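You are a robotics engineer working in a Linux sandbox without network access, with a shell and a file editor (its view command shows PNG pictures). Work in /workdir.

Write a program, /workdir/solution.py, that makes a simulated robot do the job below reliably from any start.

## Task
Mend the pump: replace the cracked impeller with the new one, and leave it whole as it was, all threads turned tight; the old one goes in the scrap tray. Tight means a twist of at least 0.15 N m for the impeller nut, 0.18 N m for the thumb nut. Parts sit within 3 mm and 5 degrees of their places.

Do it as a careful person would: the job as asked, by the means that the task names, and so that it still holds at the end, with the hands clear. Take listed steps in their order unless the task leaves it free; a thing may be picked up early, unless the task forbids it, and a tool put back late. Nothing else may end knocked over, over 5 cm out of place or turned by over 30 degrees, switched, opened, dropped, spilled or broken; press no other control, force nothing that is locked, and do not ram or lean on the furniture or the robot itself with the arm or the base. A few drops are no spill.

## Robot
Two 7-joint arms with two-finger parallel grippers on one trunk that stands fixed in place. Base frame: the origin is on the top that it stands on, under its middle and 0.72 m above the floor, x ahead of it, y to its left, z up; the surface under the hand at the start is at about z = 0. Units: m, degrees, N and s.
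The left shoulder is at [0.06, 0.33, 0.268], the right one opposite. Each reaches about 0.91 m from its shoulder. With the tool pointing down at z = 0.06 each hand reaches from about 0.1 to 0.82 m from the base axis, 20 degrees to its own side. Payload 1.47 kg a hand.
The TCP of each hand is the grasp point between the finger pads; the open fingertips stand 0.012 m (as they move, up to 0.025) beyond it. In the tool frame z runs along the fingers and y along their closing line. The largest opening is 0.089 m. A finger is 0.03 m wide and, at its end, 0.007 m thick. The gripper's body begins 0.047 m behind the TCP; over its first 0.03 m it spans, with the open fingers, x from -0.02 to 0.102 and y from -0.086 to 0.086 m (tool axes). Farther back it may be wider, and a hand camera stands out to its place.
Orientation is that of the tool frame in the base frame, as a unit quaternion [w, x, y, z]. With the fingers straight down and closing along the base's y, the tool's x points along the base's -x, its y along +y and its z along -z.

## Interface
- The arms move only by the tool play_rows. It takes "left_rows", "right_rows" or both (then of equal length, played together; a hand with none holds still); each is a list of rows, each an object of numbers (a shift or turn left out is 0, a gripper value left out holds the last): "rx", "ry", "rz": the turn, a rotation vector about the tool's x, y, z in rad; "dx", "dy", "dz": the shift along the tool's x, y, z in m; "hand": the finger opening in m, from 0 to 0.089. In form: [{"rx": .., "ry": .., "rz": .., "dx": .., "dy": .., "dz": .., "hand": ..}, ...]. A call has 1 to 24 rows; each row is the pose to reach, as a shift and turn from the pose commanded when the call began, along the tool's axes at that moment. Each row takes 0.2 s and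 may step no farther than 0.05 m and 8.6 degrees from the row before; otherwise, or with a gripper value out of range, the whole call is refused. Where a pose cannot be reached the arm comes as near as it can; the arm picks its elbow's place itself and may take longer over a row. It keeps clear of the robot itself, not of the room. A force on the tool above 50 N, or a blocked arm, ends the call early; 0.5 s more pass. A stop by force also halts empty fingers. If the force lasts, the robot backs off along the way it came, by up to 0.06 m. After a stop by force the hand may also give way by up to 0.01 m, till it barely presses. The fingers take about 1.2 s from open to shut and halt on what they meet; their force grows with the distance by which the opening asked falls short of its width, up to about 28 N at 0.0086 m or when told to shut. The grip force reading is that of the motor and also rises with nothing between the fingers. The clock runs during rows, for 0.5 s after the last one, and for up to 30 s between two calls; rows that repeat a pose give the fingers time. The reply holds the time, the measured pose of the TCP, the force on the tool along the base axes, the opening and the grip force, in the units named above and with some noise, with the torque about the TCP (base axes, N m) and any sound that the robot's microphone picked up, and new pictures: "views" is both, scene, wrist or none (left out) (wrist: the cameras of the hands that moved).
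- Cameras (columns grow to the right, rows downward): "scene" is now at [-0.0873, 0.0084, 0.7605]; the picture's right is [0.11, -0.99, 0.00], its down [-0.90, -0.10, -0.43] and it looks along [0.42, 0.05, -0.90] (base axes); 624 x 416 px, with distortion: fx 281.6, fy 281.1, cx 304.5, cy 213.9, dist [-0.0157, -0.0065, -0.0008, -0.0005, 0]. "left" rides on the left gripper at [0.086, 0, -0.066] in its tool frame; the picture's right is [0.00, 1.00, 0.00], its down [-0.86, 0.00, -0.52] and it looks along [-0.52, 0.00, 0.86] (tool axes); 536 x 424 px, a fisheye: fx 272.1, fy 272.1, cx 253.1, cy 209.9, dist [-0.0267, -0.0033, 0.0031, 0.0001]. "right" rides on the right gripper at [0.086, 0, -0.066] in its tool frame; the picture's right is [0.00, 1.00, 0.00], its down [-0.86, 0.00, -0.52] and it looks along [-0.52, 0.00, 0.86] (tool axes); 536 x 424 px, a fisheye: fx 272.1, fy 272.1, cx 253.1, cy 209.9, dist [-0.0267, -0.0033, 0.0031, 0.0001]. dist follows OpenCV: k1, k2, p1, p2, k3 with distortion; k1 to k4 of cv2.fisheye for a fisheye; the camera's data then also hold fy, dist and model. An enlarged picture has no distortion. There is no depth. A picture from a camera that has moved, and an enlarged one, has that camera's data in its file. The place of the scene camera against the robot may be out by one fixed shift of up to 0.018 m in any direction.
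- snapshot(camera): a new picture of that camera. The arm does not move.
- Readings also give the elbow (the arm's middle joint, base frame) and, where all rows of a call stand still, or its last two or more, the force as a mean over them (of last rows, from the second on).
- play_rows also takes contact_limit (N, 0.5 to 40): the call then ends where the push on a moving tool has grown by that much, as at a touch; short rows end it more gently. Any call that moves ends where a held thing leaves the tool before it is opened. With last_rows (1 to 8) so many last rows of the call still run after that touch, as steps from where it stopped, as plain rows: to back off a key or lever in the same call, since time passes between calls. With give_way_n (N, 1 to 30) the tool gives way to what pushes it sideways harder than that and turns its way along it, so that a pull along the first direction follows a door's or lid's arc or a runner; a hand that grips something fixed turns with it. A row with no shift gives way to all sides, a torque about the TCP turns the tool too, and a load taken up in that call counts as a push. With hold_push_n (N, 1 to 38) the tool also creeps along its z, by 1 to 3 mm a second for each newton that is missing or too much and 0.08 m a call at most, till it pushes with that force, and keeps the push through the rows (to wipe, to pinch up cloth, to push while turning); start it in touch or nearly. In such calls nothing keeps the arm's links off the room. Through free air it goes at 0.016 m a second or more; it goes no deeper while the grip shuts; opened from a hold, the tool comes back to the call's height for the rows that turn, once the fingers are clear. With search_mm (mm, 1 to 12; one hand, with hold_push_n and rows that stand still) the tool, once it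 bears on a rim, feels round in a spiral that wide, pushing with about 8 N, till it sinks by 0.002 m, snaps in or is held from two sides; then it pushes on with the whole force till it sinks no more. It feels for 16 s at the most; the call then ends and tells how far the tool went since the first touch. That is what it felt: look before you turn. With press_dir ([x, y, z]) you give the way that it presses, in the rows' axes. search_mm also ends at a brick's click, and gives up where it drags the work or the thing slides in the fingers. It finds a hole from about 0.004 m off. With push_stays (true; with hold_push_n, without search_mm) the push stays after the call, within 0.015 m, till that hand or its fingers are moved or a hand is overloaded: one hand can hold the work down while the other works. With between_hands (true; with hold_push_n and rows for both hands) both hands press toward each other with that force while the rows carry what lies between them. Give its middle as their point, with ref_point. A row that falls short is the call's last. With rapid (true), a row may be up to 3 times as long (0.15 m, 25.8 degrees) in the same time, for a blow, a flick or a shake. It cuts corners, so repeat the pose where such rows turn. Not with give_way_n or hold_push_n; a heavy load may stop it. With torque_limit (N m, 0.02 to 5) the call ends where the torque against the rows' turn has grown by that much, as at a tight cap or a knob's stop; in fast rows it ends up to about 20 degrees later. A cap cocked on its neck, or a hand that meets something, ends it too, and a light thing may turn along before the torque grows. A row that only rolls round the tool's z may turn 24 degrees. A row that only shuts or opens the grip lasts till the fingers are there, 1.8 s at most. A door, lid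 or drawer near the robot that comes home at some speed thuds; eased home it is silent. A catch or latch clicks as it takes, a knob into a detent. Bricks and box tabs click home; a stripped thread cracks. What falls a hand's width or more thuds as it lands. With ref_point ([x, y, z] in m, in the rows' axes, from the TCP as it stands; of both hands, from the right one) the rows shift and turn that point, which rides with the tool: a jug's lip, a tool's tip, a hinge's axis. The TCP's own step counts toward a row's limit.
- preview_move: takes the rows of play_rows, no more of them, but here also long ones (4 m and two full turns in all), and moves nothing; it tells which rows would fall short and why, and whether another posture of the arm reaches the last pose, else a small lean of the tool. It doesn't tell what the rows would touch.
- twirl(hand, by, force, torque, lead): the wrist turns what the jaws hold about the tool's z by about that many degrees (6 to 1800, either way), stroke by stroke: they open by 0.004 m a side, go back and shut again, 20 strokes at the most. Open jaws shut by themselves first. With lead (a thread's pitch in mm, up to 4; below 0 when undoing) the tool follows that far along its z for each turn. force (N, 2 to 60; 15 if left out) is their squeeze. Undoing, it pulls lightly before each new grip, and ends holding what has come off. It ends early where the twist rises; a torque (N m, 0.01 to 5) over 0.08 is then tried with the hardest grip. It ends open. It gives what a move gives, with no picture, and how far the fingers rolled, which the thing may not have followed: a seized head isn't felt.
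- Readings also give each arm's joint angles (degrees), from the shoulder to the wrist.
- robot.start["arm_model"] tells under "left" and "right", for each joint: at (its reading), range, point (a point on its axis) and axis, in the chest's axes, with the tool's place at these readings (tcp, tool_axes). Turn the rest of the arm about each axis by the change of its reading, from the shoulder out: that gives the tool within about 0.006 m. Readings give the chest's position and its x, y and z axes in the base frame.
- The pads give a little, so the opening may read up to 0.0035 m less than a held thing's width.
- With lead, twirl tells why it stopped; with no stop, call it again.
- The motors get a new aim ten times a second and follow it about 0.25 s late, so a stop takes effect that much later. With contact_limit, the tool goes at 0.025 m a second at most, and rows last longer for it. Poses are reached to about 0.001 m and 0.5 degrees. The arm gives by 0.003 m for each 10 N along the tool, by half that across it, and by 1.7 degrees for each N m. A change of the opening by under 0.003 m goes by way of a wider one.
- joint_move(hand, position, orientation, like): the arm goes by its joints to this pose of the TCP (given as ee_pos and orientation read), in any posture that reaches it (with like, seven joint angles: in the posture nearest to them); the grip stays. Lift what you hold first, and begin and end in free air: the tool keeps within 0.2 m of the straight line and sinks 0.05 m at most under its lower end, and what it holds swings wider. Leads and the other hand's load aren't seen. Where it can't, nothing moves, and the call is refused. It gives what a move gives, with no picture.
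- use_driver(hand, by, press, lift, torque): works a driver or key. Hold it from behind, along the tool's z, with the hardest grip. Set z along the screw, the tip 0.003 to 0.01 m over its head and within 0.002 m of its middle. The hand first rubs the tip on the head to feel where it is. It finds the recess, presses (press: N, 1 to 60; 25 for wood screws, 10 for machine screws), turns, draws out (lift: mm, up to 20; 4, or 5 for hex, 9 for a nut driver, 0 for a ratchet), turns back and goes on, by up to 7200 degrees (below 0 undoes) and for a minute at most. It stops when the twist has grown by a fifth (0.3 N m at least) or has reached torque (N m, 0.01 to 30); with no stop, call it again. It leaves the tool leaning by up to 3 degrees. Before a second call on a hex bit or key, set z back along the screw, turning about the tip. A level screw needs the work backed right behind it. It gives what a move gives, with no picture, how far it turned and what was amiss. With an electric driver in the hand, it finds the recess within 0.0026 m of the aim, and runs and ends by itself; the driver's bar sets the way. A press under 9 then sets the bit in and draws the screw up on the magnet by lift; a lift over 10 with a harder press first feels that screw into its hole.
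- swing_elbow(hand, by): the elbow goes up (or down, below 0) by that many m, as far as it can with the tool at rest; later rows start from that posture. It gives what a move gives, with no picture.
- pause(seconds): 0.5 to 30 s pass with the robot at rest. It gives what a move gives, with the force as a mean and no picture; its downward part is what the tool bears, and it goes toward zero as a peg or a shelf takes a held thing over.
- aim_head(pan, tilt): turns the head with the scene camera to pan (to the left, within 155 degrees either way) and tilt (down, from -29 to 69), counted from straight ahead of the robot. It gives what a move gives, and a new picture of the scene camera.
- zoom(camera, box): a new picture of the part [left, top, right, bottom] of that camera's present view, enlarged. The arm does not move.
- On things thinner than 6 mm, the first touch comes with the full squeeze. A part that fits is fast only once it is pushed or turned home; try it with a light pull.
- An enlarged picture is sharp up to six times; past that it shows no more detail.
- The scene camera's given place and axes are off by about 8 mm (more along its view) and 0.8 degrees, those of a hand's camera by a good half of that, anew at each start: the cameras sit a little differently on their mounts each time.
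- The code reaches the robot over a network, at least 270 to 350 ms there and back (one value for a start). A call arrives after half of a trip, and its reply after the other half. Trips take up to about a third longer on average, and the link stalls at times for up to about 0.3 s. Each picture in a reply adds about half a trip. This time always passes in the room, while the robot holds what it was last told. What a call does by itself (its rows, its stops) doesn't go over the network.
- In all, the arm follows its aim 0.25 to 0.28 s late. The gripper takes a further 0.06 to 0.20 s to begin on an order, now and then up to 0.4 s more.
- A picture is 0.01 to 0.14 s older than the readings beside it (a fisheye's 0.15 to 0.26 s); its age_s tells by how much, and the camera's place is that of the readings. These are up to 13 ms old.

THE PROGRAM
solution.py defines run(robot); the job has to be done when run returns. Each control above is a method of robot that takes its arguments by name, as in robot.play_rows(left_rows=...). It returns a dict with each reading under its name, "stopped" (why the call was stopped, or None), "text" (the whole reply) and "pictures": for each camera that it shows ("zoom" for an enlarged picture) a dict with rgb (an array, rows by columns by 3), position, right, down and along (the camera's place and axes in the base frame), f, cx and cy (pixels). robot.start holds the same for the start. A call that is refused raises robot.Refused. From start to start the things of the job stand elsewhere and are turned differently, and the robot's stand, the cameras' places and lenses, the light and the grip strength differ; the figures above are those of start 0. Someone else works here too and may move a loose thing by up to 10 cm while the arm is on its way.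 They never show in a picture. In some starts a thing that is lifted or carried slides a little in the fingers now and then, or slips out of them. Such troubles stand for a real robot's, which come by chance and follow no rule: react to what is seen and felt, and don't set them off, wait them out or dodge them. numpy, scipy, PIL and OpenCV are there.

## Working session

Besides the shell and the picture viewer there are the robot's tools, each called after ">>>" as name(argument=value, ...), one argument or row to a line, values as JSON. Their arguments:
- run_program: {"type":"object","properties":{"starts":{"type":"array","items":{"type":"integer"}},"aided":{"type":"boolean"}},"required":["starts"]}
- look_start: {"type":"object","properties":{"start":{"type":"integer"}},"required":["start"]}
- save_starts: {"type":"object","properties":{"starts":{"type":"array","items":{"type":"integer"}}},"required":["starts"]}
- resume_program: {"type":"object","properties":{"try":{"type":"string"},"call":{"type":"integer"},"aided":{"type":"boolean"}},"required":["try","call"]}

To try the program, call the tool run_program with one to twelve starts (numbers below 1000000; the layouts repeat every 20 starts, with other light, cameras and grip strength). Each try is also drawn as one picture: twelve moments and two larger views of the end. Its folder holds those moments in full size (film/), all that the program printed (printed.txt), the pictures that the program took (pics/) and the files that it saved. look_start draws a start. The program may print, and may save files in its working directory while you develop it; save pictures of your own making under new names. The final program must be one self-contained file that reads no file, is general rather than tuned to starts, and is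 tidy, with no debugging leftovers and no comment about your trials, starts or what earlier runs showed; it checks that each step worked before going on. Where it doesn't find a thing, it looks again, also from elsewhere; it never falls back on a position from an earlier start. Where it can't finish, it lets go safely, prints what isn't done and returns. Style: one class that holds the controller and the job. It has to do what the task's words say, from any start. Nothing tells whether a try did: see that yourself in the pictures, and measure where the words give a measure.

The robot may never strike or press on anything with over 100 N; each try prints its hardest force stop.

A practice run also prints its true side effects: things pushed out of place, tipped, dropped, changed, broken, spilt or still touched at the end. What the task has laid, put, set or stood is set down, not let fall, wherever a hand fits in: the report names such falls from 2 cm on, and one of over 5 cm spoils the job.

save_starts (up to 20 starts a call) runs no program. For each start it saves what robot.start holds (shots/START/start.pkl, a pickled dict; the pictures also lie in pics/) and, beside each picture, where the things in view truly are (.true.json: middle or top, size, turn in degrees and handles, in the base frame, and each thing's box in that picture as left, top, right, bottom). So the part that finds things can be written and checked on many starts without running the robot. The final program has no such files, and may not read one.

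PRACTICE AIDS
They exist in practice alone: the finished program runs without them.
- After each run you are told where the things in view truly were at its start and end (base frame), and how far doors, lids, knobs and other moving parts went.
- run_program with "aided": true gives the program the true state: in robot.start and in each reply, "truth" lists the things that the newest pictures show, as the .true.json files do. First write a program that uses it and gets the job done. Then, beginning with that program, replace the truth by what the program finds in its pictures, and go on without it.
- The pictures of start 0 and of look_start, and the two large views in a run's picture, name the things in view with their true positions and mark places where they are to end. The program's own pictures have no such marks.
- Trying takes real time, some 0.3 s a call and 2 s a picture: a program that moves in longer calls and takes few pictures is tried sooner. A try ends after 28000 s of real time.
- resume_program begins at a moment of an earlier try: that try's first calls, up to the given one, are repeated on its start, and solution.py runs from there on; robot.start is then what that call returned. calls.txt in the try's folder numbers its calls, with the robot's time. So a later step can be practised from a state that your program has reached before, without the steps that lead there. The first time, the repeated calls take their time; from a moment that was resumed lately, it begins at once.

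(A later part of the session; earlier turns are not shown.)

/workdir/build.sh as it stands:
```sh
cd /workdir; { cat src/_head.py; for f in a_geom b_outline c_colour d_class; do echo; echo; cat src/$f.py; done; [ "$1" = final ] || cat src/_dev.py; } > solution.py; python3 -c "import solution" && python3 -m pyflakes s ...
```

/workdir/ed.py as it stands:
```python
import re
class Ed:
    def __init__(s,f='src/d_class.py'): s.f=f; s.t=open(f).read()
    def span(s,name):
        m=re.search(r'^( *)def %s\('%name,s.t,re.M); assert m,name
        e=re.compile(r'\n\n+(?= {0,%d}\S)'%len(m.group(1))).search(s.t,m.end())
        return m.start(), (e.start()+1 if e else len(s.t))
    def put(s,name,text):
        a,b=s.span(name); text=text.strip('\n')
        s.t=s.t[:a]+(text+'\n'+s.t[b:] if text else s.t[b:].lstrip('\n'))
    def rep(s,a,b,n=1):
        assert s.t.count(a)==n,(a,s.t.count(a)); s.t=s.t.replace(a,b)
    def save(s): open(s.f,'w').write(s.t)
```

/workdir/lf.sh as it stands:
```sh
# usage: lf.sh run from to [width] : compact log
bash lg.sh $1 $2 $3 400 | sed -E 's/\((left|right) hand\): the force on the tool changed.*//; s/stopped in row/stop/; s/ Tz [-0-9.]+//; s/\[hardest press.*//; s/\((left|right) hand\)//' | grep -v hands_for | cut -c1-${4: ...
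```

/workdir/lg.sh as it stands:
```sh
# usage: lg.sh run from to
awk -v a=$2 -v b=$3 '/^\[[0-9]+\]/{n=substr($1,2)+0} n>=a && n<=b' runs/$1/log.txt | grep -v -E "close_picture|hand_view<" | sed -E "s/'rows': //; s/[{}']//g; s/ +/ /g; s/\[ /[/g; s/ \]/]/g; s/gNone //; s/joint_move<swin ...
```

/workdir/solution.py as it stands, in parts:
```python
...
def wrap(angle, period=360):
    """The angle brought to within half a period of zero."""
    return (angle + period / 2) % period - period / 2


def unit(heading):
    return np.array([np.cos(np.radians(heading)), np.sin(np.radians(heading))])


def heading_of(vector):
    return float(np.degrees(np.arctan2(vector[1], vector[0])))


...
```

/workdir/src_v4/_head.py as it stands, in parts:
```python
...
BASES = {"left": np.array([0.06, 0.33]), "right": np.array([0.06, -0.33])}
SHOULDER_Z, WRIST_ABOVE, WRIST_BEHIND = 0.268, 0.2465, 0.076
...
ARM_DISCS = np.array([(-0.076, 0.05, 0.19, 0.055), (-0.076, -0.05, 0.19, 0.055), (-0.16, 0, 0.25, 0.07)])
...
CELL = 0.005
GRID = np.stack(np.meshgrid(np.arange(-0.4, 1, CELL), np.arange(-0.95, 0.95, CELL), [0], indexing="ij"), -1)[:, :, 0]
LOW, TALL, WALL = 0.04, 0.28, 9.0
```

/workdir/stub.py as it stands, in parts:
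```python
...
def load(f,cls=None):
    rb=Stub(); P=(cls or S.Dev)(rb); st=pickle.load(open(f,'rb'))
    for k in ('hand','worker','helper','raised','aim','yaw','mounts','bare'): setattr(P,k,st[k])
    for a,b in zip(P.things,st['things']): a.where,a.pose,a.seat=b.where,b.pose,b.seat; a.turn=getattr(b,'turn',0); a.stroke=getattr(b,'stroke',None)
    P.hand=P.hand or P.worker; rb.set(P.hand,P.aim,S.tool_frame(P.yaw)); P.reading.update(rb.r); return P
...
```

```bash
cd /workdir && grep -h "Trouble\|leant" runs/018*/log.txt | cut -c1-200; python3 - <<'EOF'
import pickle,glob,numpy as np
from solution import unit,heading_of,wrap
R=sum([pickle.load(open(f,'rb')) for f in glob.glob('runs/018*/exp.pkl')],[])
rows=[]
for r in R:
    p=r['pose']; w=p[:2]-.2316*unit(p[3])-r['base']; d=np.linalg.norm(w); h=heading_of(w)
    s=''
    for t,e,q in r['log']:
        v=np.array(e[:2])-r['base']; s+=' %s(%4.0f,%4.0f)'%(t[:2],v@unit(h)*1000,v@unit(h+90)*1000)
    q=[x for x in r['log'] if x[0] in('low','trouble')][0][2]
    rows.append((r['swing'],d,'w%.0f dir%4.0f rel%5.0f own%.0f'%(d*1000,h,wrap(p[3]-h),np.linalg.norm(p[:2]-r['base'])*1000),s,np.array(q).astype(int).tolist()))
for x in sorted(rows): print(*x[2:])
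EOF
```

```text
[34] 69 move<back_off<run {'rows': '12 gNone [  0.   0.   0.  -0. -70.]'} r [ 300.6 -269.9  160.7] yaw -45 F [-0.2, 0.2, 0.8] Tz -0.01 gap 45.7 q [ 85 -49 -31 169 -62  89 135] stopped in row 6 (right 
Trouble stopped in row 6 (right hand): the arm was blocked; the commanded pose is now the measured one
[85] 198 move<back_off<run {'rows': '12 gNone [  0.   0.   0.  -0. -70.]'} r [ 300.7 -270.3  161.1] yaw -46 F [-0.3, 0.2, 0.2] Tz -0.02 gap 45.8 q [ 84 -49 -30 169 -62  88 134] stopped in row 6 (right
Trouble stopped in row 6 (right hand): the arm was blocked; the commanded pose is now the measured one
w236 dir  58 rel -118 own240  st( -64, 111) ti(  43,   7) lo( 145,  44) ba(-275, -76) [84, 21, -29, 161, -60, 60, 175]
w236 dir  58 rel -118 own240  st( -67, 112) ti(  43,   9) lo( 146,  42) ba(-276, -79) [84, 21, -29, 161, -61, 60, 175]
w240 dir  71 rel -117 own247  st( -64, 102) ti(  48,   5) lo( 148,  42) tr(-181, -76) [95, 21, -28, 160, -62, 60, 175]
w243 dir  74 rel -116 own253  st( -62,  92) ti(  49,   1) lo( 150,  39) ba(-265, -83) [98, 22, -27, 160, -63, 61, 175]
w243 dir  74 rel -116 own253  st( -64,  92) ti(  51,  -3) lo( 153,  39) ba(-262, -83) [97, 21, -26, 160, -63, 61, 175]
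w243 dir  74 rel -116 own253  st( -66,  92) ti(  49,  -1) lo( 150,  41) ba(-264, -83) [98, 21, -27, 160, -63, 61, 175]
w243 dir  74 rel -116 own253  st( -66,  94) ti(  50,  -4) lo( 147,  41) ba(-263, -80) [97, 21, -26, 160, -63, 61, 175]
w249 dir  62 rel -114 own263  st( -56,  80) ti(  54,  -5) lo( 150,  33) ba(-249, -79) [82, 21, -23, 158, -66, 62, 175]
w254 dir  69 rel -112 own272  st( -54,  68) ti(  63,  73) lo( 143, 151) ba(-112,  80) [-52, -37, 124, 160, -50, 43, 162]
w258 dir  72 rel -111 own279  st( -54,  61) ti(  62,  98) lo( 143, 157) ba(-102,  76) [-48, -39, 123, 159, -49, 41, 161]
w260 dir  55 rel -111 own281  st( -45,  59) ti(  63,  97) lo( 140, 157) ba( -99,  77) [-65, -39, 123, 159, -50, 41, 161]
w261 dir  58 rel -110 own283  st( -44,  56) ti(  66, 128) lo( 145, 169) ba( -97,  71) [-60, -41, 122, 159, -47, 40, 159]
w263 dir  62 rel -110 own286  st( -43,  52) ti(  64,  89) lo( 145, 154) ba( -97,  67) [-60, -39, 124, 158, -52, 42, 162]
w271 dir  68 rel -108 own297  st( -38,  43) ti(  73, 158) lo( 142, 185) ba( -77,  68) [-48, -45, 120, 158, -44, 36, 155]
w275 dir  70 rel -107 own305  st( -30,  37) ti(  79, 135) lo( 143, 169) ba( -72,  59) [-49, -42, 121, 156, -49, 38, 158]
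w275 dir  70 rel -107 own305  st( -33,  36) ti(  75, 133) lo( 145, 170) ba( -71,  58) [-49, -42, 121, 157, -50, 38, 159]
w276 dir  58 rel -107 own306  st( -31,  35) ti(  74, 125) lo( 148, 167) ba( -71,  57) [-62, -42, 122, 156, -51, 39, 160]
w284 dir  18 rel  127 own234  st( -83,-110) ti(  74,-117) lo( 140,-163) ba(-124,-127) [137, -39, -126, 156, 25, 50, -151]
w287 dir  51 rel -126 own240  st( -81, 102) ti(  73, 123) lo( 142, 164) ba(-116, 126) [-68, -40, 125, 156, -25, 50, 151]
w289 dir  60 rel -126 own243  st( -73, 104) ti(  77, 123) lo( 144, 163) ba(-115, 121) [-59, -40, 126, 156, -26, 50, 151]
w289 dir  30 rel  126 own243  st( -76, -98) ti(  77,-120) lo( 141,-172) ba(-114,-125) [148, -41, -125, 156, 24, 49, -149]
w297 dir  60 rel -102 own335  st( -12,   8) ti(  86, -52) lo( 148,-120) ba( -52,  28) [10, 32, 42, 149, -88, 91, 174]
w300 dir  48 rel -123 own260  st( -66,  76) ti(  89, 111) lo( 150, 151) ba(-101, 103) [-75, -39, 127, 153, -31, 50, 152]
w301 dir  44 rel -123 own261  st( -70,  78) ti(  87, 104) lo( 151, 153) ba( -97, 100) [-79, -39, 127, 153, -31, 50, 153]
w302 dir  62 rel -102 own342  st(  -3,   5) ti(  86, -50) lo( 152,-111) ba( -47,  27) [15, 31, 40, 148, -88, 89, 173]
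w302 dir  62 rel -102 own342  st(  -3,   5) ti(  90, -47) lo( 152,-112) ba( -43,  24) [15, 31, 40, 148, -89, 89, 173]
w312 dir  56 rel -100 own354  st(   3,  -6) ti( 100, -40) lo( 159, -89) ba( -35,  14) [18, 29, 32, 146, -88, 85, 172]
w312 dir  56 rel -100 own354  st(   4,  -2) ti(  97, -42) lo( 162, -88) ba( -37,  13) [18, 29, 32, 146, -88, 85, 172]
w316 dir  59 rel  -99 own361  st(   9,  -9) ti(  98, -46) lo( 161, -89) ba( -32,  12) [22, 29, 31, 146, -88, 85, 171]
w322 dir  60 rel -119 own291  st( -45,  47) ti(  98, -76) lo( 168, -65) ba(-112,  37) [32, 27, 23, 145, -67, 83, 175]
w327 dir  53 rel  -98 own374  st(  20, -16) ti( 104, -35) lo( 168, -66) ba( -19,   0) [23, 28, 25, 144, -88, 81, 170]
w328 dir  63 rel  -98 own376  st(  24, -16) ti( 106, -38) lo( 168, -75) ba( -18,  -2) [32, 28, 25, 143, -88, 82, 169]
w335 dir  68 rel -134 own242  st( -91,  89) ti( 108, -78) lo( 173, -32) ba(-181,  43) [54, 26, 11, 143, -49, 80, 175]
w337 dir  58 rel  -97 own386  st(  31, -25) ti( 110, -27) lo( 174, -48) ba( -10,  -9) [37, 28, 15, 142, -87, 77, 169]
w343 dir  60 rel  -96 own394  st(  33, -24) ti( 115, -37) lo( 175, -60) ba(   4,  -9) [34, 29, 20, 141, -89, 80, 168]
w343 dir  66 rel  -96 own394  st(  35, -26) ti( 115, -31) lo( 178, -52) ba(  -2, -12) [44, 28, 17, 141, -88, 78, 168]
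w351 dir  54 rel -115 own330  st( -16,  14) ti( 119, -55) lo( 175, -87) ba( -56,  30) [19, 32, 31, 140, -73, 88, 173]
w354 dir  46 rel  -94 own408  st(  45, -30) ti( 122, -25) lo( 180, -45) ba(  14, -15) [27, 29, 14, 139, -88, 76, 167]
w362 dir  61 rel -130 own279  st( -60,  52) ti( 125, -70) lo( 180, -63) ba(-117,  50) [35, 30, 22, 138, -56, 86, 175]
w369 dir  68 rel -142 own233  st(-112,  84) ti( 129, -65) lo( 189, -36) ba(-182,  50) [54, 29, 11, 137, -40, 84, 175]
w372 dir  63 rel -112 own358  st(   8,  -4) ti( 130, -44) lo( 186, -66) ba( -30,  12) [37, 31, 23, 136, -73, 85, 169]
w374 dir  37 rel -142 own240  st(-108,  77) ti( 132, -57) lo( 188, -40) ba(-169,  52) [21, 30, 13, 135, -41, 85, 175]
w405 dir  50 rel  -90 own468  st(  94, -49) ti( 155,  -5) lo( 202,  -5) ba(  69, -32) [49, 33, -3, 129, -86, 68, 161]
w409 dir  41 rel -138 own283  st( -63,  36) ti( 156, -48) lo( 199, -67) ba(-101,  53) [16, 35, 24, 128, -48, 92, 175]
w411 dir  39 rel -149 own243  st(-111,  59) ti( 158, -48) lo( 200, -33) ba(-163,  48) [25, 33, 12, 128, -33, 89, 175]
w416 dir  44 rel -124 own345  st(   0,   5) ti( 156, -41) lo( 204, -58) ba( -42,  14) [24, 34, 18, 127, -60, 88, 169]
w417 dir   7 rel  107 own412  st(  48,  34) ti( 156,  16) lo( 205,  24) ba(  16,  15) [15, 34, -6, 127, 71, 78, -162]
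w424 dir  55 rel  107 own420  st(  53,  35) ti( 161,  20) lo( 209,  20) ba(  22,  20) [62, 34, -4, 126, 71, 78, -161]
w236 dir  58 rel -118 own240  st( -67, 113) ti(-139,  27) sw(-141,  28) ti(  45,  -2) sw(  45,  -2) lo( 149,  44) ba(-277, -79) [84, 21, -29, 161, -61, 60, 175]
w238 dir  67 rel -118 own243  st( -69, 109) ti(-140,  29) sw(-140,  29) ti(  43,  -3) sw(  45,  -1) lo( 148,  44) ba(-272, -83) [92, 21, -29, 161, -61, 60, 175]
w240 dir  71 rel -117 own247  st( -65, 105) ti(-128,  22) sw(-130,  24) ti(  49,  -4) sw(  49,  -4) lo( 147,  42) tr(-181, -73) [95, 21, -28, 160, -62, 61, 175]
w243 dir  74 rel -116 own253  st( -64,  90) ti(-111,  51) sw(-110,  52) ti(  47,  -2) sw(  47,  -2) lo( 150,  38) ba(-260, -83) [97, 21, -26, 160, -64, 61, 175]
w243 dir  74 rel -116 own253  st( -65,  88) ti(-107,  46) sw(-107,  46) ti(  49,  -5) sw(  50,  -0) lo( 151,  37) ba(-259, -83) [97, 21, -26, 159, -63, 61, 174]
w243 dir  74 rel -116 own253  st( -67,  91) ti(-108,  54) sw(-108,  54) ti(  52,  -4) sw(  52,  -4) lo( 148,  39) ba(-261, -80) [96, 21, -26, 160, -64, 61, 175]
w258 dir  72 rel -111 own279  st( -50,  59) ti( -26, 136) sw( -51,  84) ti(  62, -13) sw(  58, -17) lo( 153,  18) ba(-222, -72) [85, 21, -17, 157, -70, 64, 175]
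w261 dir  58 rel -110 own283  st( -46,  59) ti( -24, 134) sw( -52,  82) ti(  63, -18) sw(  63, -18) lo( 157,  18) ba(-212, -72) [71, 21, -17, 156, -70, 64, 175]
w271 dir  68 rel -108 own297  st( -35,  42) ti( -17, 113) sw( -54,  34) ti(  70, -14) sw(  70, -14) lo( 158,  -3) ba(-172, -40) [67, 21, -5, 154, -74, 69, 175]
w271 dir  68 rel -108 own297  st( -38,  43) ti( -15, 110) sw( -54,  33) ti(  69, -12) sw(  69, -12) lo( 155,  -7) ba(-169, -39) [66, 21, -3, 154, -74, 69, 175]
w271 dir  68 rel -108 own297  st( -39,  43) ti( -10, 110) sw( -55,  34) ti(  71, -12) sw(  71, -12) lo( 155,  -6) ba(-167, -32) [65, 21, -2, 154, -75, 70, 175]
w274 dir  55 rel -107 own303  st( -31,  41) ti( -11, 101) sw( -22,  82) ti(  70, -44) sw(  70, -47) lo( 157, -16) ba(-151, -24) [48, 21, 1, 153, -76, 71, 175]
```

```bash
cd /workdir && python3 - <<'EOF'
from ed import Ed
e=Ed()
e.rep("rooms[np.abs(np.linalg.norm(wrists - self.base, axis=1) - 0.44) > 0.14] = -1","rooms[np.abs(np.linalg.norm(wrists - self.base, axis=1) - 0.42) > 0.16] = -1")
e.rep("self.heights = self.levels = self.room = None","self.heights = self.levels = self.room = self.elbow_room = None")
e.rep('''        self.room = np.array([cv2.distanceTransform((heights <= level).astype(np.uint8), cv2.DIST_L2, 5)
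                              for level in self.levels]) * CELL
''','''        self.room = np.array([depth_inside(heights <= level) for level in self.levels])
        # The robot faces into a corner; behind its arms the elbows may stand out over the rim.
        self.elbow_room = depth_inside((heights < WALL) | (GRID[..., 0] < 0.1))
''')
e.rep('''def cells(x, y):''','''def depth_inside(mask):
    """How far each cell of the map is from the nearest one outside the mask."""
    return cv2.distanceTransform(mask.astype(np.uint8), cv2.DIST_L2, 5) * CELL


def cells(x, y):''')
e.rep('''"""The sideways room left round the hand, its wrist and its load at each pose (x, y, z, yaw)."""''','''"""The sideways room left round the hand, its arm and its load at each pose (x, y, z, yaw)."""''')
e.rep('''        wrists = places - WRIST_ABOVE * back * yaws
        outward = np.exp(1j * np.angle(wrists - complex(*BASES[hand or self.hand])))
''','''        wrists, base = places - WRIST_ABOVE * back * yaws, complex(*BASES[hand or self.hand])
        outward = np.exp(1j * np.angle(wrists - base))
''')
e.rep('''        return np.minimum(rooms.min(1), from_mast[:, :-len(ARM_DISCS)].min(1))
''','''        # A folded arm's elbow stands out behind its base, or behind the hand if that is tilted.
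        elbows = base - 0.26 * yaws * (np.abs(wrists - base) < 0.31) if tilt > 0 else wrists - 0.41 * outward
        from_walls = self.elbow_room[cells(elbows.real, elbows.imag)] - 0.08
        return np.hstack([rooms, from_mast[:, :-len(ARM_DISCS)], from_walls]).min(1)
''')
e.save()
EOF
bash build.sh; python3 t12.py '017_*' | cut -c1-100 ; cp pics/m.png pics/m17.png; bash lf.sh 017_start1 252 262 200;  bash lf.sh 017_start8 205 214 200; bash lf.sh 017_start15 226 246 200; bash lf.sh 017_start17 240 290 200
```

```text
1496 solution.py
start0    6/38  6/42  7/42  ----- ----- 5/14  5/ 7  7/42  6/42  6/42  (220,-70 r35 z157) (340,190 r4
start1    7/21  7/21  7/25  6/14  7/20  7/10  7/ 4  7/49  7/46  7/46  (160,-50 r41 z197) (320,210 r3
[252] 610 grasp<pick_up 2 g0.04 [0.2 0.6 0. -0.] r [280.6 -29.8 154.] yaw 84 F [0.8,0.4,0.5] gap 39.9 
[253] 613 lift<lower CL: 5,12 [0. 0. 60. -0.] r [279.6 -29.7 94.3] yaw 84 F [0.6,0.3,-0.3] gap 39.9 
[254] 615 grasp<pick_up 1 g0 [0. 0. 0. -0.] r [279.7 -29.7 94.4] yaw 84 F [0.6,-0.6,0.3] gap 24.4 
[255] 616 lift<back_off 2 [0. 0. -20. -0.] r [280.3 -29.8 114.5] yaw 84 F [0.8,0.0,-0.3] gap 24.4 
[256] 618 JM<travel r [255.7 31.2 264.5] yaw 70 F [0.3,0.8,-1.0] gap 24.4 q [62 -12 0 124 0 68 -8] 
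[257] 620 JM<travel r [220.9 75.5 264.4] yaw 58 F [0.4,-0.1,-0.6] gap 24.4 q [63 -7 4 119 0 68 9] 
[258] 621 JM<travel r [169.3 113.2 273.5] yaw 45 F [0.1,0.4,-0.1] gap 24.4 q [65 -4 10 113 0 70 30] 
 TRUE in hand [(impeller guard,array([0.7,-0.2,-57.5]),0)]
 FIT 28 guard at [172.4 119.7 178.6] d [3.1 6.5 -0.9] [44.8 1.1 1.5] q 0.29
Trouble in fit the guard: the guard sits badly in the fingers
[260] 624 JM<travel r [212.6 71.7 263.9] yaw 54 F [1.3,-0.3,-0.4] gap 24.4 q [62 -8 6 120 0 68 14] 
[261] 625 JM<travel r [240.3 27.8 263.6] yaw 62 F [0.1,-0.3,-0.4] gap 24.4 q [65 -14 -1 126 0 68 1] 
[262] 627 JM<travel r [260. -30. 134.1] yaw 71 F [0.2,-0.2,-0.2] gap 24.4 q [58 -13 -1 147 0 45 -14] 

[205] 490 grasp<pick_up 2 g0.04 [-0.1 -0.7 0. -0.] r [260.3 30.8 88.] yaw -39 F [0.3,-0.2,-1.0] gap 39.7 
[206] 493 lift<lower CL: 5,12 [0. 0. 60. -0.] r [260.2 31.6 27.5] yaw -39 F [0.4,0.1,-0.9] gap 39.7 
[207] 495 grasp<pick_up 1 g0 [0. 0. 0. -0.] r [260.2 31.5 27.6] yaw -39 F [0.7,-0.1,0.6] gap 24.2 
[208] 496 lift<back_off 2 [0. 0. -20. -0.] r [260.2 31.2 48.6] yaw -39 F [-0.3,0.4,-0.3] gap 24.2 
[209] 498 JM<travel r [259.4 31.6 178.1] yaw -39 F [-0.2,-0.6,-0.5] gap 24.2 q [59 -7 1 133 0 53 99] 
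[210] 500 JM<travel r [205.7 147.7 207.9] yaw -39 F [0.6,-0.2,-0.7] gap 23.8 q [72 6 0 112 0 61 112] 
[211] 506 JM<travel r [205.9 148.1 207.9] yaw -137 F [-0.1,-0.2,0.1] gap 23.8 q [67 6 5 112 0 61 -149] 
 TRUE in hand [(impeller nut,array([0.1,-0.1,-13.9]),1)]
 FIT 25 cap nut at [206.5 148.1 182.9] d [0.6 0. 3.] [55. -3.8 4.] q 0.82
Trouble in fit the impeller nut: the impeller nut sits badly in the fingers
[213] 510 JM<travel r [160. -9.6 178.5] yaw -137 F [0.1,-0.6,-0.2] gap 23.8 q [71 -22 1 147 0 55 -150] 
[214] 512 JM<travel r [160.6 -9.7 67.9] yaw -137 F [0.5,0.2,-1.1] gap 23.8 q [70 -7 1 155 0 31 -150] 

[226] 512 JM<travel r [304.2 -38.4 419.9] yaw 15 F [-0.8,-0.4,0.0] gap 88.8 q [48 -16 1 101 0 94 34] 
[227] 513 JM<travel r [158.7 49.4 194.3] yaw 16 F [-0.8,0.1,0.4] gap 88.8 q [72 -12 3 135 0 56 59] 
[228] 515 JM<travel r [158.8 49. 104.1] yaw 15 F [-0.5,-0.3,-0.4] gap 88.8 q [70 -3 4 143 0 40 59] 
 FIT 22 impeller at [148.9 47.3 1.3] d [-10.2 -1.9 1.3] [19.2 -0.5 1.5] q 0.91
[230] 517 grasp<pick_up 2 g0.048 [-10.8 -0.9 0. -0.] r [149.1 47.6 104.3] yaw 16 F [-0.2,-0.1,0.3] gap 47.6 
[231] 521 lift<lower CL: 5,12 [0. 0. 60. -0.] r [149.1 47.8 44.7] yaw 16 F [0.1,-0.3,0.8] gap 47.6 
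[232] 522 centre<grasp 1 [-0.5 0.3 0. -0.] r [149. 47.7 45.] yaw 16 F [-1.0,-0.1,0.5] gap 47.6 
[233] 523 grasp<pick_up 1 g0 [0. 0. 0. -0.] r [149.1 47.4 44.1] yaw 16 F [-0.3,0.1,-0.3] gap 0.1 
Trouble in put the cracked impeller in the scrap tray: the fingers did not close on the cracked impeller
[234] 526 lift<back_off 3 g0.045 [0. 0. -30. -0.] r [148.4 47.2 75.3] yaw 16 F [0.5,-0.3,0.2] gap 45.0 
[236] 529 JM<travel r [148.5 47.4 104.3] yaw 16 F [-0.4,-0.4,-0.4] gap 69.9 q [70 -4 6 144 0 39 60] 
[237] 531 JM<travel r [470. -231.5 134.8] yaw -8 F [0.4,0.0,0.2] gap 69.9 q [36 -1 -22 135 -1 46 21] 
[238] 533 JM<travel r [467.6 -480.4 171.] yaw -20 F [-0.2,-0.2,-0.1] gap 69.9 q [-14 -2 -5 130 0 52 0] 
[240] 537 JM<travel r [467.8 -232.3 145.7] yaw -20 F [-1.1,0.9,0.5] gap 69.9 q [1 -3 11 134 0 48 33] 
[241] 539 JM<travel r [358.4 -54.8 126.2] yaw -20 F [-0.4,0.1,0.3] gap 69.9 q [41 -3 1 139 0 44 62] 
[242] 541 JM<travel r [148.7 46.5 103.7] yaw 57 F [0.8,-0.1,-0.3] gap 69.9 q [72 -3 3 144 0 40 19] 
 FIT 23 impeller at [170.2 73.3 -6.2] d [21.8 26.1 -6.2] [5.8 7.6 -0.6] q 0.17
[245] 544 JM<travel r [148.9 47. 233.7] yaw 57 F [0.6,-0.2,-0.6] gap 69.9 q [71 -15 4 132 1 63 18] 
[246] 546 JM<travel r [304.9 -39.5 420.1] yaw 57 F [0.4,0.8,0.0] gap 69.9 q [49 -16 0 102 0 94 -7] 

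[240] 547 lift<slide_on 1 [0. 0. 1.5 -0.] r [133.6 77.9 138.3] yaw -5 F [-0.2,-3.5,0.6] gap 22.0 
[241] 548 feel<slide_on<install r [133.6 78. 138.3] yaw -5 F [0.2,-3.6,-1.3] gap 22.0 
[242] 549 lift<slide_on 1 [0. 0. -4.5 -0.] r [133.5 77.7 140.2] yaw -5 F [-0.3,0.5,-6.3] gap 22.0 
[243] 550 give_way<slide_on 1 [-0. 0.5 0. -0.] r [133.4 77.7 142.] yaw -5 F [-0.1,-1.1,-4.8] gap 22.0 
[244] 552 lift<lower CL: 8,6 [0. 0. 22.1 -0.] r [133.3 77.7 140.1] yaw -5 F [0.6,0.2,-5.2] gap 22.0 stop 3 
[245] 553 lift<slide_on 1 [0. 0. 1.5 -0.] r [133.4 77.8 140.3] yaw -5 F [0.7,-1.6,-0.9] gap 22.0 
[246] 554 feel<slide_on<install r [133.4 77.7 140.3] yaw -5 F [0.5,-0.4,0.7] gap 22.0 
[247] 555 lift<slide_on 1 [0. 0. -4.5 -0.] r [133.2 77.7 141.9] yaw -5 F [0.6,2.8,-4.9] gap 22.0 
[248] 556 give_way<slide_on 1 [-0. 0.1 0. -0.] r [133.3 77.8 143.] yaw -5 F [0.3,1.7,-3.3] gap 22.0 
[249] 558 lift<lower CL: 8,7 [0. 0. 24.1 -0.] r [133.6 77.9 138.2] yaw -5 F [0.2,1.3,-5.4] gap 22.0 stop 4 
[250] 559 lift<slide_on 1 [0. 0. 1.5 -0.] r [133.5 77.9 138.4] yaw -5 F [2.8,-0.6,-4.3] gap 22.0 
[251] 560 feel<slide_on<install r [133.4 77.9 138.6] yaw -5 F [3.0,0.2,-2.3] gap 22.0 
[252] 562 lift<slide_on 1 [0. 0. -4.5 -0.] r [133.5 77.7 141.8] yaw -5 F [0.7,0.1,-5.3] gap 22.0 
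[253] 563 give_way<slide_on 1 [0.3 -0.1 0. -0.] r [133.4 77.6 142.7] yaw -5 F [0.3,0.0,-3.2] gap 22.0 
[254] 564 slide_on<install 1 [0. 0. 0. 3.] r [133.1 77.7 142.9] yaw -2 F [-0.7,-1.0,-3.2] gap 22.0 
[255] 565 lift<lower CL: 8,6 [0. 0. 22.2 -0.] r [133.1 77.7 142.9] yaw -2 F [0.0,-1.1,-0.1] gap 22.0 stop 3 
[256] 566 lift<slide_on 1 [0. 0. 1.5 -0.] r [133.1 77.6 142.8] yaw -2 F [-0.5,-1.5,3.8] gap 22.0 
[257] 568 feel<slide_on<install r [133.1 77.5 142.7] yaw -2 F [0.1,-2.8,2.3] gap 22.0 
[258] 569 lift<slide_on 1 [0. 0. -4.5 -0.] r [133.1 77.4 142.7] yaw -2 F [0.4,2.3,-7.1] gap 22.0 
[259] 570 give_way<slide_on 1 [-0.1 0.4 0. -0.] r [133.1 77.4 143.] yaw -2 F [0.2,0.8,-8.7] gap 22.0 
[260] 572 slide_on<install 1 [0. 0. 0. -6.] r [133.4 77.7 144.3] yaw -8 F [0.6,-0.4,-0.1] gap 22.0 
[261] 574 lift<lower CL: 8,7 [0. 0. 26.9 -0.] r [133.9 77.5 127.] yaw -8 F [2.0,0.9,-2.3] gap 22.0 stop 7 
[262] 575 lift<slide_on 1 [0. 0. 1.5 -0.] r [133.9 77.4 127.1] yaw -8 F [1.4,2.4,-1.5] gap 22.0 
[263] 576 feel<slide_on<install r [133.9 77.4 127.2] yaw -8 F [0.4,2.4,-0.7] gap 22.0 
[264] 577 lift<slide_on 1 [0. 0. -4.5 -0.] r [133.6 77.6 128.3] yaw -8 F [2.6,4.3,-6.6] gap 22.0 
[265] 578 give_way<slide_on 1 [-0.1 -0.4 0. -0.] r [133.7 77.5 128.9] yaw -8 F [3.0,2.6,-6.3] gap 22.0 
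[266] 579 slide_on<install 1 [0. 0. 0. 3.] r [133.7 77.4 129.3] yaw -5 F [2.8,2.7,-5.1] gap 22.0 
[267] 581 lift<lower CL: 8,3 [0. 0. 11. -0.] r [133.9 77.6 129.] yaw -5 F [2.0,0.7,-0.7] gap 22.0 stop 3 
[268] 582 lift<slide_on 1 [0. 0. 1.5 -0.] r [133.8 77.8 129.] yaw -5 F [2.8,-3.1,3.1] gap 22.0 
[269] 583 feel<slide_on<install r [133.8 77.8 128.9] yaw -5 F [3.6,-2.6,3.1] gap 22.0 
[270] 584 lift<slide_on 1 [0. 0. -4.5 -0.] r [133.8 77.6 128.9] yaw -5 F [3.3,2.7,-6.8] gap 22.0 
[271] 586 give_way<slide_on 1 [0.5 0.4 0. -0.] r [133.8 77.6 129.1] yaw -5 F [1.8,3.4,-6.2] gap 22.0 
Trouble in fit the new impeller: the new impeller does not go home
[272] 588 lift<back_off 5 [0. 0. -90. -0.] r [133.3 77.4 223.] yaw -5 F [-0.4,0.2,-1.1] gap 22.0 
[273] 592 JM<travel r [339.4 -109.2 193.4] yaw -7 F [-0.5,-0.9,-0.9] gap 22.0 q [37 -19 0 142 0 56 44] 
[274] 594 JM<travel r [339.5 -109.5 84.2] yaw -7 F [0.6,0.2,0.0] gap 22.0 q [36 -6 1 151 0 35 44] 
[275] 597 lift<lower CL: 4,14 [0. 0. 69. -0.] r [340.7 -109.8 44.7] yaw -7 F [0.4,-0.8,1.2] gap 22.0 stop 10 
[276] 599 lift<set_down 4 g0.039999999999999994 [0. 0. -60. -0.] r [340.1 -110.7 103.5] yaw -7 F [-0.5,0.1,-0.5] gap 39.6 
 FIT 23 impeller at [341.7 -109. 1.5] d [1.7 1. 1.5] [-6.4 -0.1 0.5] q 0.80
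[279] 603 JM<travel r [341. -109.3 104.2] yaw -2 F [-0.2,-1.2,-0.3] gap 70.6 q [36 -9 1 150 0 39 39] 
 FIT 24 impeller at [341.9 -109.3 1.5] d [1. -0.3 1.5] [-6.2 -0.2 0.2] q 0.79
[281] 606 grasp<pick_up 2 g0.038 [0.1 0.3 0. -0.] r [340.8 -109.4 104.] yaw -2 F [1.0,-0.1,-0.1] gap 37.3 
[282] 609 lift<lower CL: 5,12 [0. 0. 60. -0.] r [340.8 -109.8 43.9] yaw -2 F [0.0,-0.2,0.6] gap 37.3 
[283] 610 grasp<pick_up 1 g0 [0. 0. 0. -0.] r [340.9 -109.7 44.1] yaw -2 F [-0.6,-0.6,1.3] gap 22.1 
[284] 612 lift<back_off 2 [0. 0. -20. -0.] r [340.4 -109.1 63.5] yaw -2 F [-0.1,-0.4,-0.3] gap 22.1 
[285] 614 JM<travel r [341. -109.7 194.4] yaw -2 F [0.7,-0.1,-1.4] gap 22.1 q [35 -19 2 142 1 57 39] 
[286] 616 JM<travel r [133.8 79.1 224.4] yaw -11 F [-0.1,-0.3,0.4] gap 22.1 q [77 -9 2 128 0 61 90] 
 TRUE in hand [(new impeller,array([3.2,-1.1,-29.4]),0)]
 FIT 25 impeller at [137.1 78.5 182.2] d [3.3 -0.6 1.8] [-11.3 -1.5 -1.2] q 0.61
[288] 618 line_up<slide_on 3 [-3. 0. 42. -3.7] r [131.1 79.3 181.7] yaw -14 F [1.1,0.0,-0.6] gap 22.1 
[289] 622 lift<lower CL: 8,16 [0. 0. 63. -0.] r [133.8 78.2 124.1] yaw -14 F [1.8,-3.5,2.0] gap 22.1 stop 16 
[290] 626 lift<back_off 6 g0.045 [0. 0. -80. -0.] r [131.8 79.2 204.7] yaw -14 F [0.0,-0.6,0.3] gap 45.7 
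Traceback (most recent call last):
  File "/workdir/t12.py", line 17, in <module>
    tilt(p); p.where='hand'; p.turn=p.seat[3]-P.yaw; P.map_obstacles(); t0=time.time(); s=P.free_spot(p is P.old,0)[0]; dt=time.time()-t0; r=P.clearance(s)[0]; zs.clear(); P.travel(s+[0,0,.04,0])
                                                                                                                                                                            ~~~~~~~~^^^^^^^^^^^^^^^
  File "/workdir/solution.py", line 734, in travel
    raise LookupError("no clear way there is known")
LookupError: no clear way there is known
```

View /workdir/pics/m17.png

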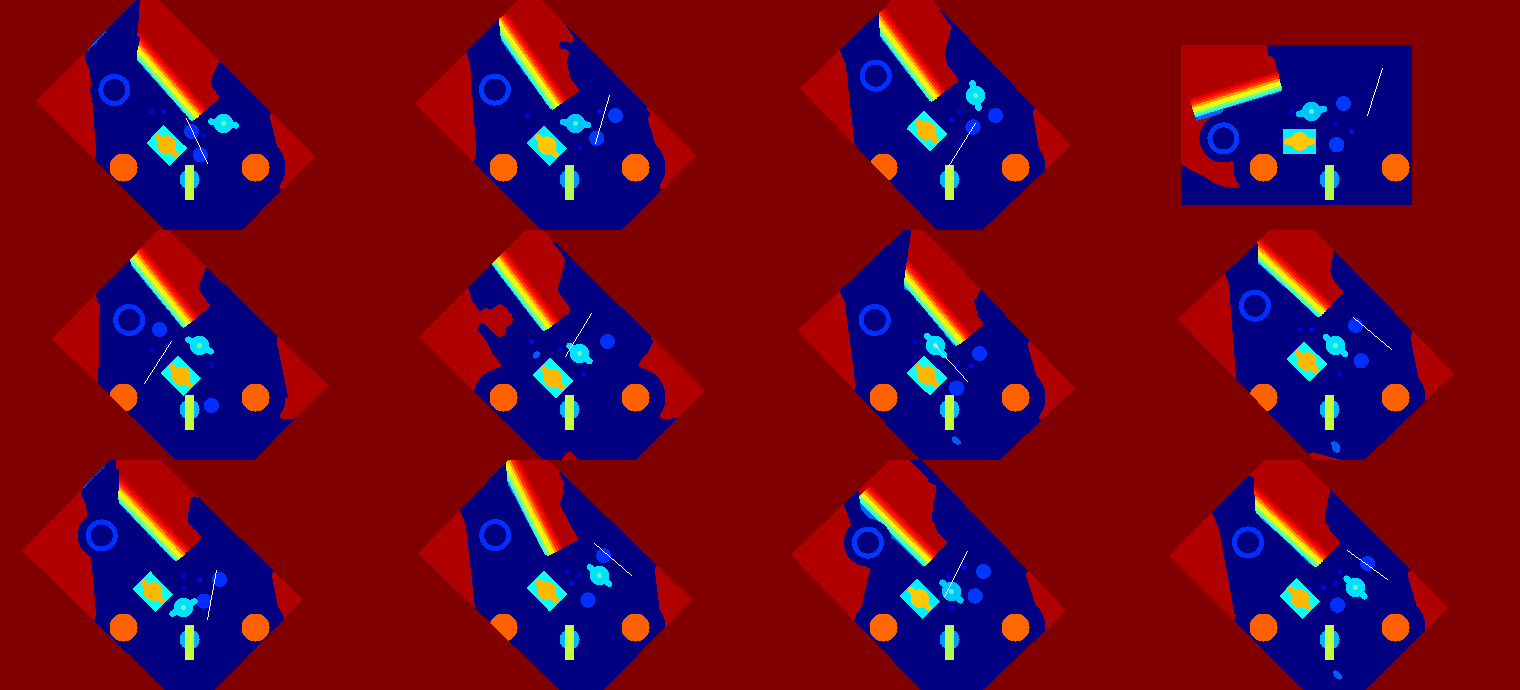

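```bash
cd /workdir && python3 - <<'EOF'
from ed import Ed
e=Ed()
e.rep('''        # The robot faces into a corner; behind its arms the elbows may stand out over the rim.
        self.elbow_room = depth_inside((heights < WALL) | (GRID[..., 0] < 0.1))
''','''        self.elbow_room = depth_inside((heights < WALL) | NO_WALL)
''')
e.rep('''        elbows = base - 0.26 * yaws * (np.abs(wrists - base) < 0.31) if tilt > 0 else wrists - 0.41 * outward
        from_walls = self.elbow_room[cells(elbows.real, elbows.imag)] - 0.08
''','''        reach = np.abs(wrists - base)
        elbows = base - (0.26 * yaws * (reach < 0.31) if tilt > 0 else outward * np.maximum(0.41 - reach, 0))
        from_walls = self.elbow_room[cells(elbows.real, elbows.imag)] - 0.085
''')
e.save()
e=Ed('src/_head.py')
e.t+='''# Close round the arms' bases and behind them, there is no wall beyond the rim.
NO_WALL = (GRID[..., 0] < 0.15) | (np.linalg.norm(np.abs(GRID[..., :2]) - BASES["left"], axis=-1) < 0.2)
'''
e.save()
EOF
bash build.sh; python3 t12.py '017_*' | cut -c1-200 ; bash lf.sh 017_start17 222 241 200; grep -c "slide_on" runs/01[567]*/log.txt | tr '\n' ' '
```

```text
1498 solution.py
start0    6/38  6/42  7/42  ----- ----- 5/14  5/ 7  7/42  6/42  6/42  (220,-70 r35 z157) (340,190 r42 z157) (280,-170 r43 z304) (340,130 r20 z178) (240,-10 r14 z214) 0.05
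start1    7/21  7/21  7/25  6/14  7/20  7/10  7/ 4  7/49  7/46  7/46  (160,-50 r41 z197) (320,210 r38 z143) (280,-30 r45 z264) (340,-150 r47 z138) (320,-230 r35 z194) 0.05
start10   7/35  7/50  7/45  7/40  7/54  7/50  7/50  7/50  7/50  7/50  (320,10 r46 z207) (380,130 r44 z157) (160,50 r26 z244) (380,70 r34 z178) (480,70 r52 z194) 0.05
start12   7/23  7/28  7/45  7/46  7/39  7/40  7/20  7/45  7/43  7/43  (180,-50 r42 z177) (360,-30 r51 z207) (280,-50 r24 z244) (420,-110 r45 z158) (360,-190 r44 z174) 0.05
start13   7/41  7/39  7/45  7/50  7/43  7/45  7/45  7/40  7/45  7/45  (280,-30 r44 z207) (340,190 r45 z157) (340,90 r41 z264) (240,-110 r45 z138) (380,-70 r51 z194) 0.05
start15   7/15  6/22  7/25  5/22  6/22  7/14b 7/ 6b 7/25  7/ 8  7/ 8  (240,-50 r46 z177) (380,-170 r48 z177) (320,-90 r26 z264) (220,10 r27 z138) (160,50 r23 z154) 0.05
start17   7/45  7/27  7/27  7/29  7/25  6/24  5/24  7/36  7/30  7/30  (220,-90 r48 z157) (300,190 r42 z145) (280,10 r39 z264) (300,-130 r46 z158) (320,-230 r55 z154) 0.05
start18   7/15  6/42  7/41  6/42  7/27  7/15  5/15  7/41  5/15  5/15  (220,-90 r55 z157) (340,170 r47 z157) (320,70 r22 z264) (200,-30 r23 z178) (280,-130 r20 z174) 0.06
start3    7/19  7/25  7/39  6/45  7/42  7/37  7/24  7/49  7/31  7/31  (200,-10 r40 z177) (420,130 r35 z177) (340,-10 r50 z244) (440,50 r27 z178) (360,-150 r50 z154) 0.05
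start4    7/30  7/43  7/31  7/43  7/28  7/33  7/18  7/51  7/33  7/33  (260,30 r45 z177) (320,30 r31 z177) (160,30 r22 z264) (300,-50 r44 z208) (300,-150 r52 z134) 0.06
start7    7/12  7/30  7/37  7/35  7/47  7/25  5/25  7/49  7/44  7/44  (160,-10 r30 z177) (320,10 r44 z207) (240,-10 r22 z244) (360,-70 r47 z158) (340,-170 r54 z154) 0.05
start8    7/15  7/31  7/28  7/18  7/18  7/18  5/26  7/49  7/18  7/46  (280,-30 r48 z177) (340,-50 r30 z137) (260,-130 r40 z184) (260,30 r19 z198) (380,-190 r49 z234) 0.04
[222] 513 lift<set_down 4 g0.0398 [0. 0. -60. -0.] l [421. 335.2 106.6] yaw 1 F [0.4,0.6,-0.2] gap 39.5 
 FIT 20 impeller at [424. 336.9 6.7] d [3.1 0.6 2.7] [-58.5 0. 0.9] q 0.88
[224] 515 lift<scrap 3 [0. 0. -50. -0.] l [420.5 336.6 157.9] yaw 1 F [-0.8,0.3,0.1] gap 39.5 
Done: put the cracked impeller in the scrap tray
STEP fit the new impeller call 225
[226] 518 JM<travel l [303.7 38.4 419.8] yaw -50 F [0.4,-0.1,-0.2] gap 39.5 q [50 -16 0 101 0 94 0] 
[227] 521 joint_raise_arms<use l [239.1 116.2 985.3] yaw 20 F [0.0,0.8,0.5] gap 39.5 q [47 1 4 7 -2 81 0] 
[228] 524 JM<use r [304.5 -39.4 420.3] yaw 50 F [-0.2,-0.5,0.4] gap 69.4 q [48 -16 1 101 0 94 0] 
[229] 527 JM<travel r [107.6 -112.3 104.] yaw 67 F [0.1,0.9,-1.1] gap 69.4 q [77 -43 0 174 0 49 10] 
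 FIT 21 impeller at [108.1 -113.3 -0.5] d [0.1 -0.8 -0.5] [57.4 -0.9 0.5] q 0.91
[231] 530 grasp<pick_up 2 g0.038 [-0.1 0.5 0. -0.] r [108. -112.1 103.8] yaw 67 F [-0.2,0.0,-0.4] gap 37.6 
[232] 533 lift<lower CL: 5,12 [0. 0. 60. -0.] r [108.2 -112.2 44.] yaw 67 F [-0.6,-0.5,-0.2] gap 37.6 
[233] 534 grasp<pick_up 1 g0 [0. 0. 0. -0.] r [108.2 -112.1 44.2] yaw 67 F [0.2,0.3,0.1] gap 24.1 
[234] 536 lift<back_off 2 [0. 0. -20. -0.] r [108.1 -111.8 63.8] yaw 67 F [-0.3,0.0,-0.6] gap 24.1 
[235] 538 JM<travel r [108.6 -112.8 174.4] yaw 67 F [-0.3,-0.5,-0.5] gap 24.1 q [75 -51 1 165 1 65 9] 
[236] 540 JM<travel r [134.1 78.4 224.] yaw -5 F [0.1,0.5,-0.2] gap 24.1 q [78 -9 0 128 0 61 84] 
 TRUE in hand [(new impeller,array([1.9,-0.4,-29.]),0)]
 FIT 22 impeller at [136.1 78.8 181.9] d [2. 0.4 1.9] [-14.8 -1. -1.2] q 0.56
[238] 542 line_up<slide_on 3 [-1.6 0. 42. -0.2] r [132.9 78.6 182.4] yaw -5 F [0.7,0.0,0.6] gap 24.1 
[239] 546 lift<lower CL: 8,16 [0. 0. 63. -0.] r [133.6 77.7 138.1] yaw -5 F [0.4,1.7,-4.8] gap 22.0 stop 13 
[240] 547 lift<slide_on 1 [0. 0. 1.5 -0.] r [133.6 77.9 138.3] yaw -5 F [-0.2,-3.5,0.6] gap 22.0 
[241] 548 feel<slide_on<install r [133.6 78. 138.3] yaw -5 F [0.2,-3.6,-1.3] gap 22.0 

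runs/015_start0/log.txt:2 runs/015_start10/log.txt:2 runs/015_start13/log.txt:2 runs/015_start14/log.txt:0 runs/015_start15/log.txt:3 runs/015_start16/log.txt:2 runs/015_start17/log.txt:0 runs/015_start18/log.txt:0 runs/015_start19/log.txt:2 runs/015_start4/log.txt:0 runs/015_start6/log.txt:2 runs/015_start9/log.txt:2 runs/016_start0/log.txt:0 runs/016_start1/log.txt:0 runs/016_start11/log.txt:2 runs/016_start13/log.txt:2 runs/016_start14/log.txt:11 runs/016_start17/log.txt:0 runs/016_start18/log.txt:0 runs/016_start2/log.txt:2 runs/016_start4/log.txt:2 runs/016_start5/log.txt:2 runs/016_start7/log.txt:3 runs/016_start8/log.txt:2 runs/017_start0/log.txt:2 runs/017_start1/log.txt:2 runs/017_start10/log.txt:2 runs/017_start12/log.txt:2 runs/017_start13/log.txt:2 runs/017_start15/log.txt:2 runs/017_start17/log.txt:30 runs/017_start18/log.txt:2 runs/017_start3/log.txt:2 runs/017_start4/log.txt:2 runs/017_start7/log.txt:2 runs/017_start8/log.txt:2 
```

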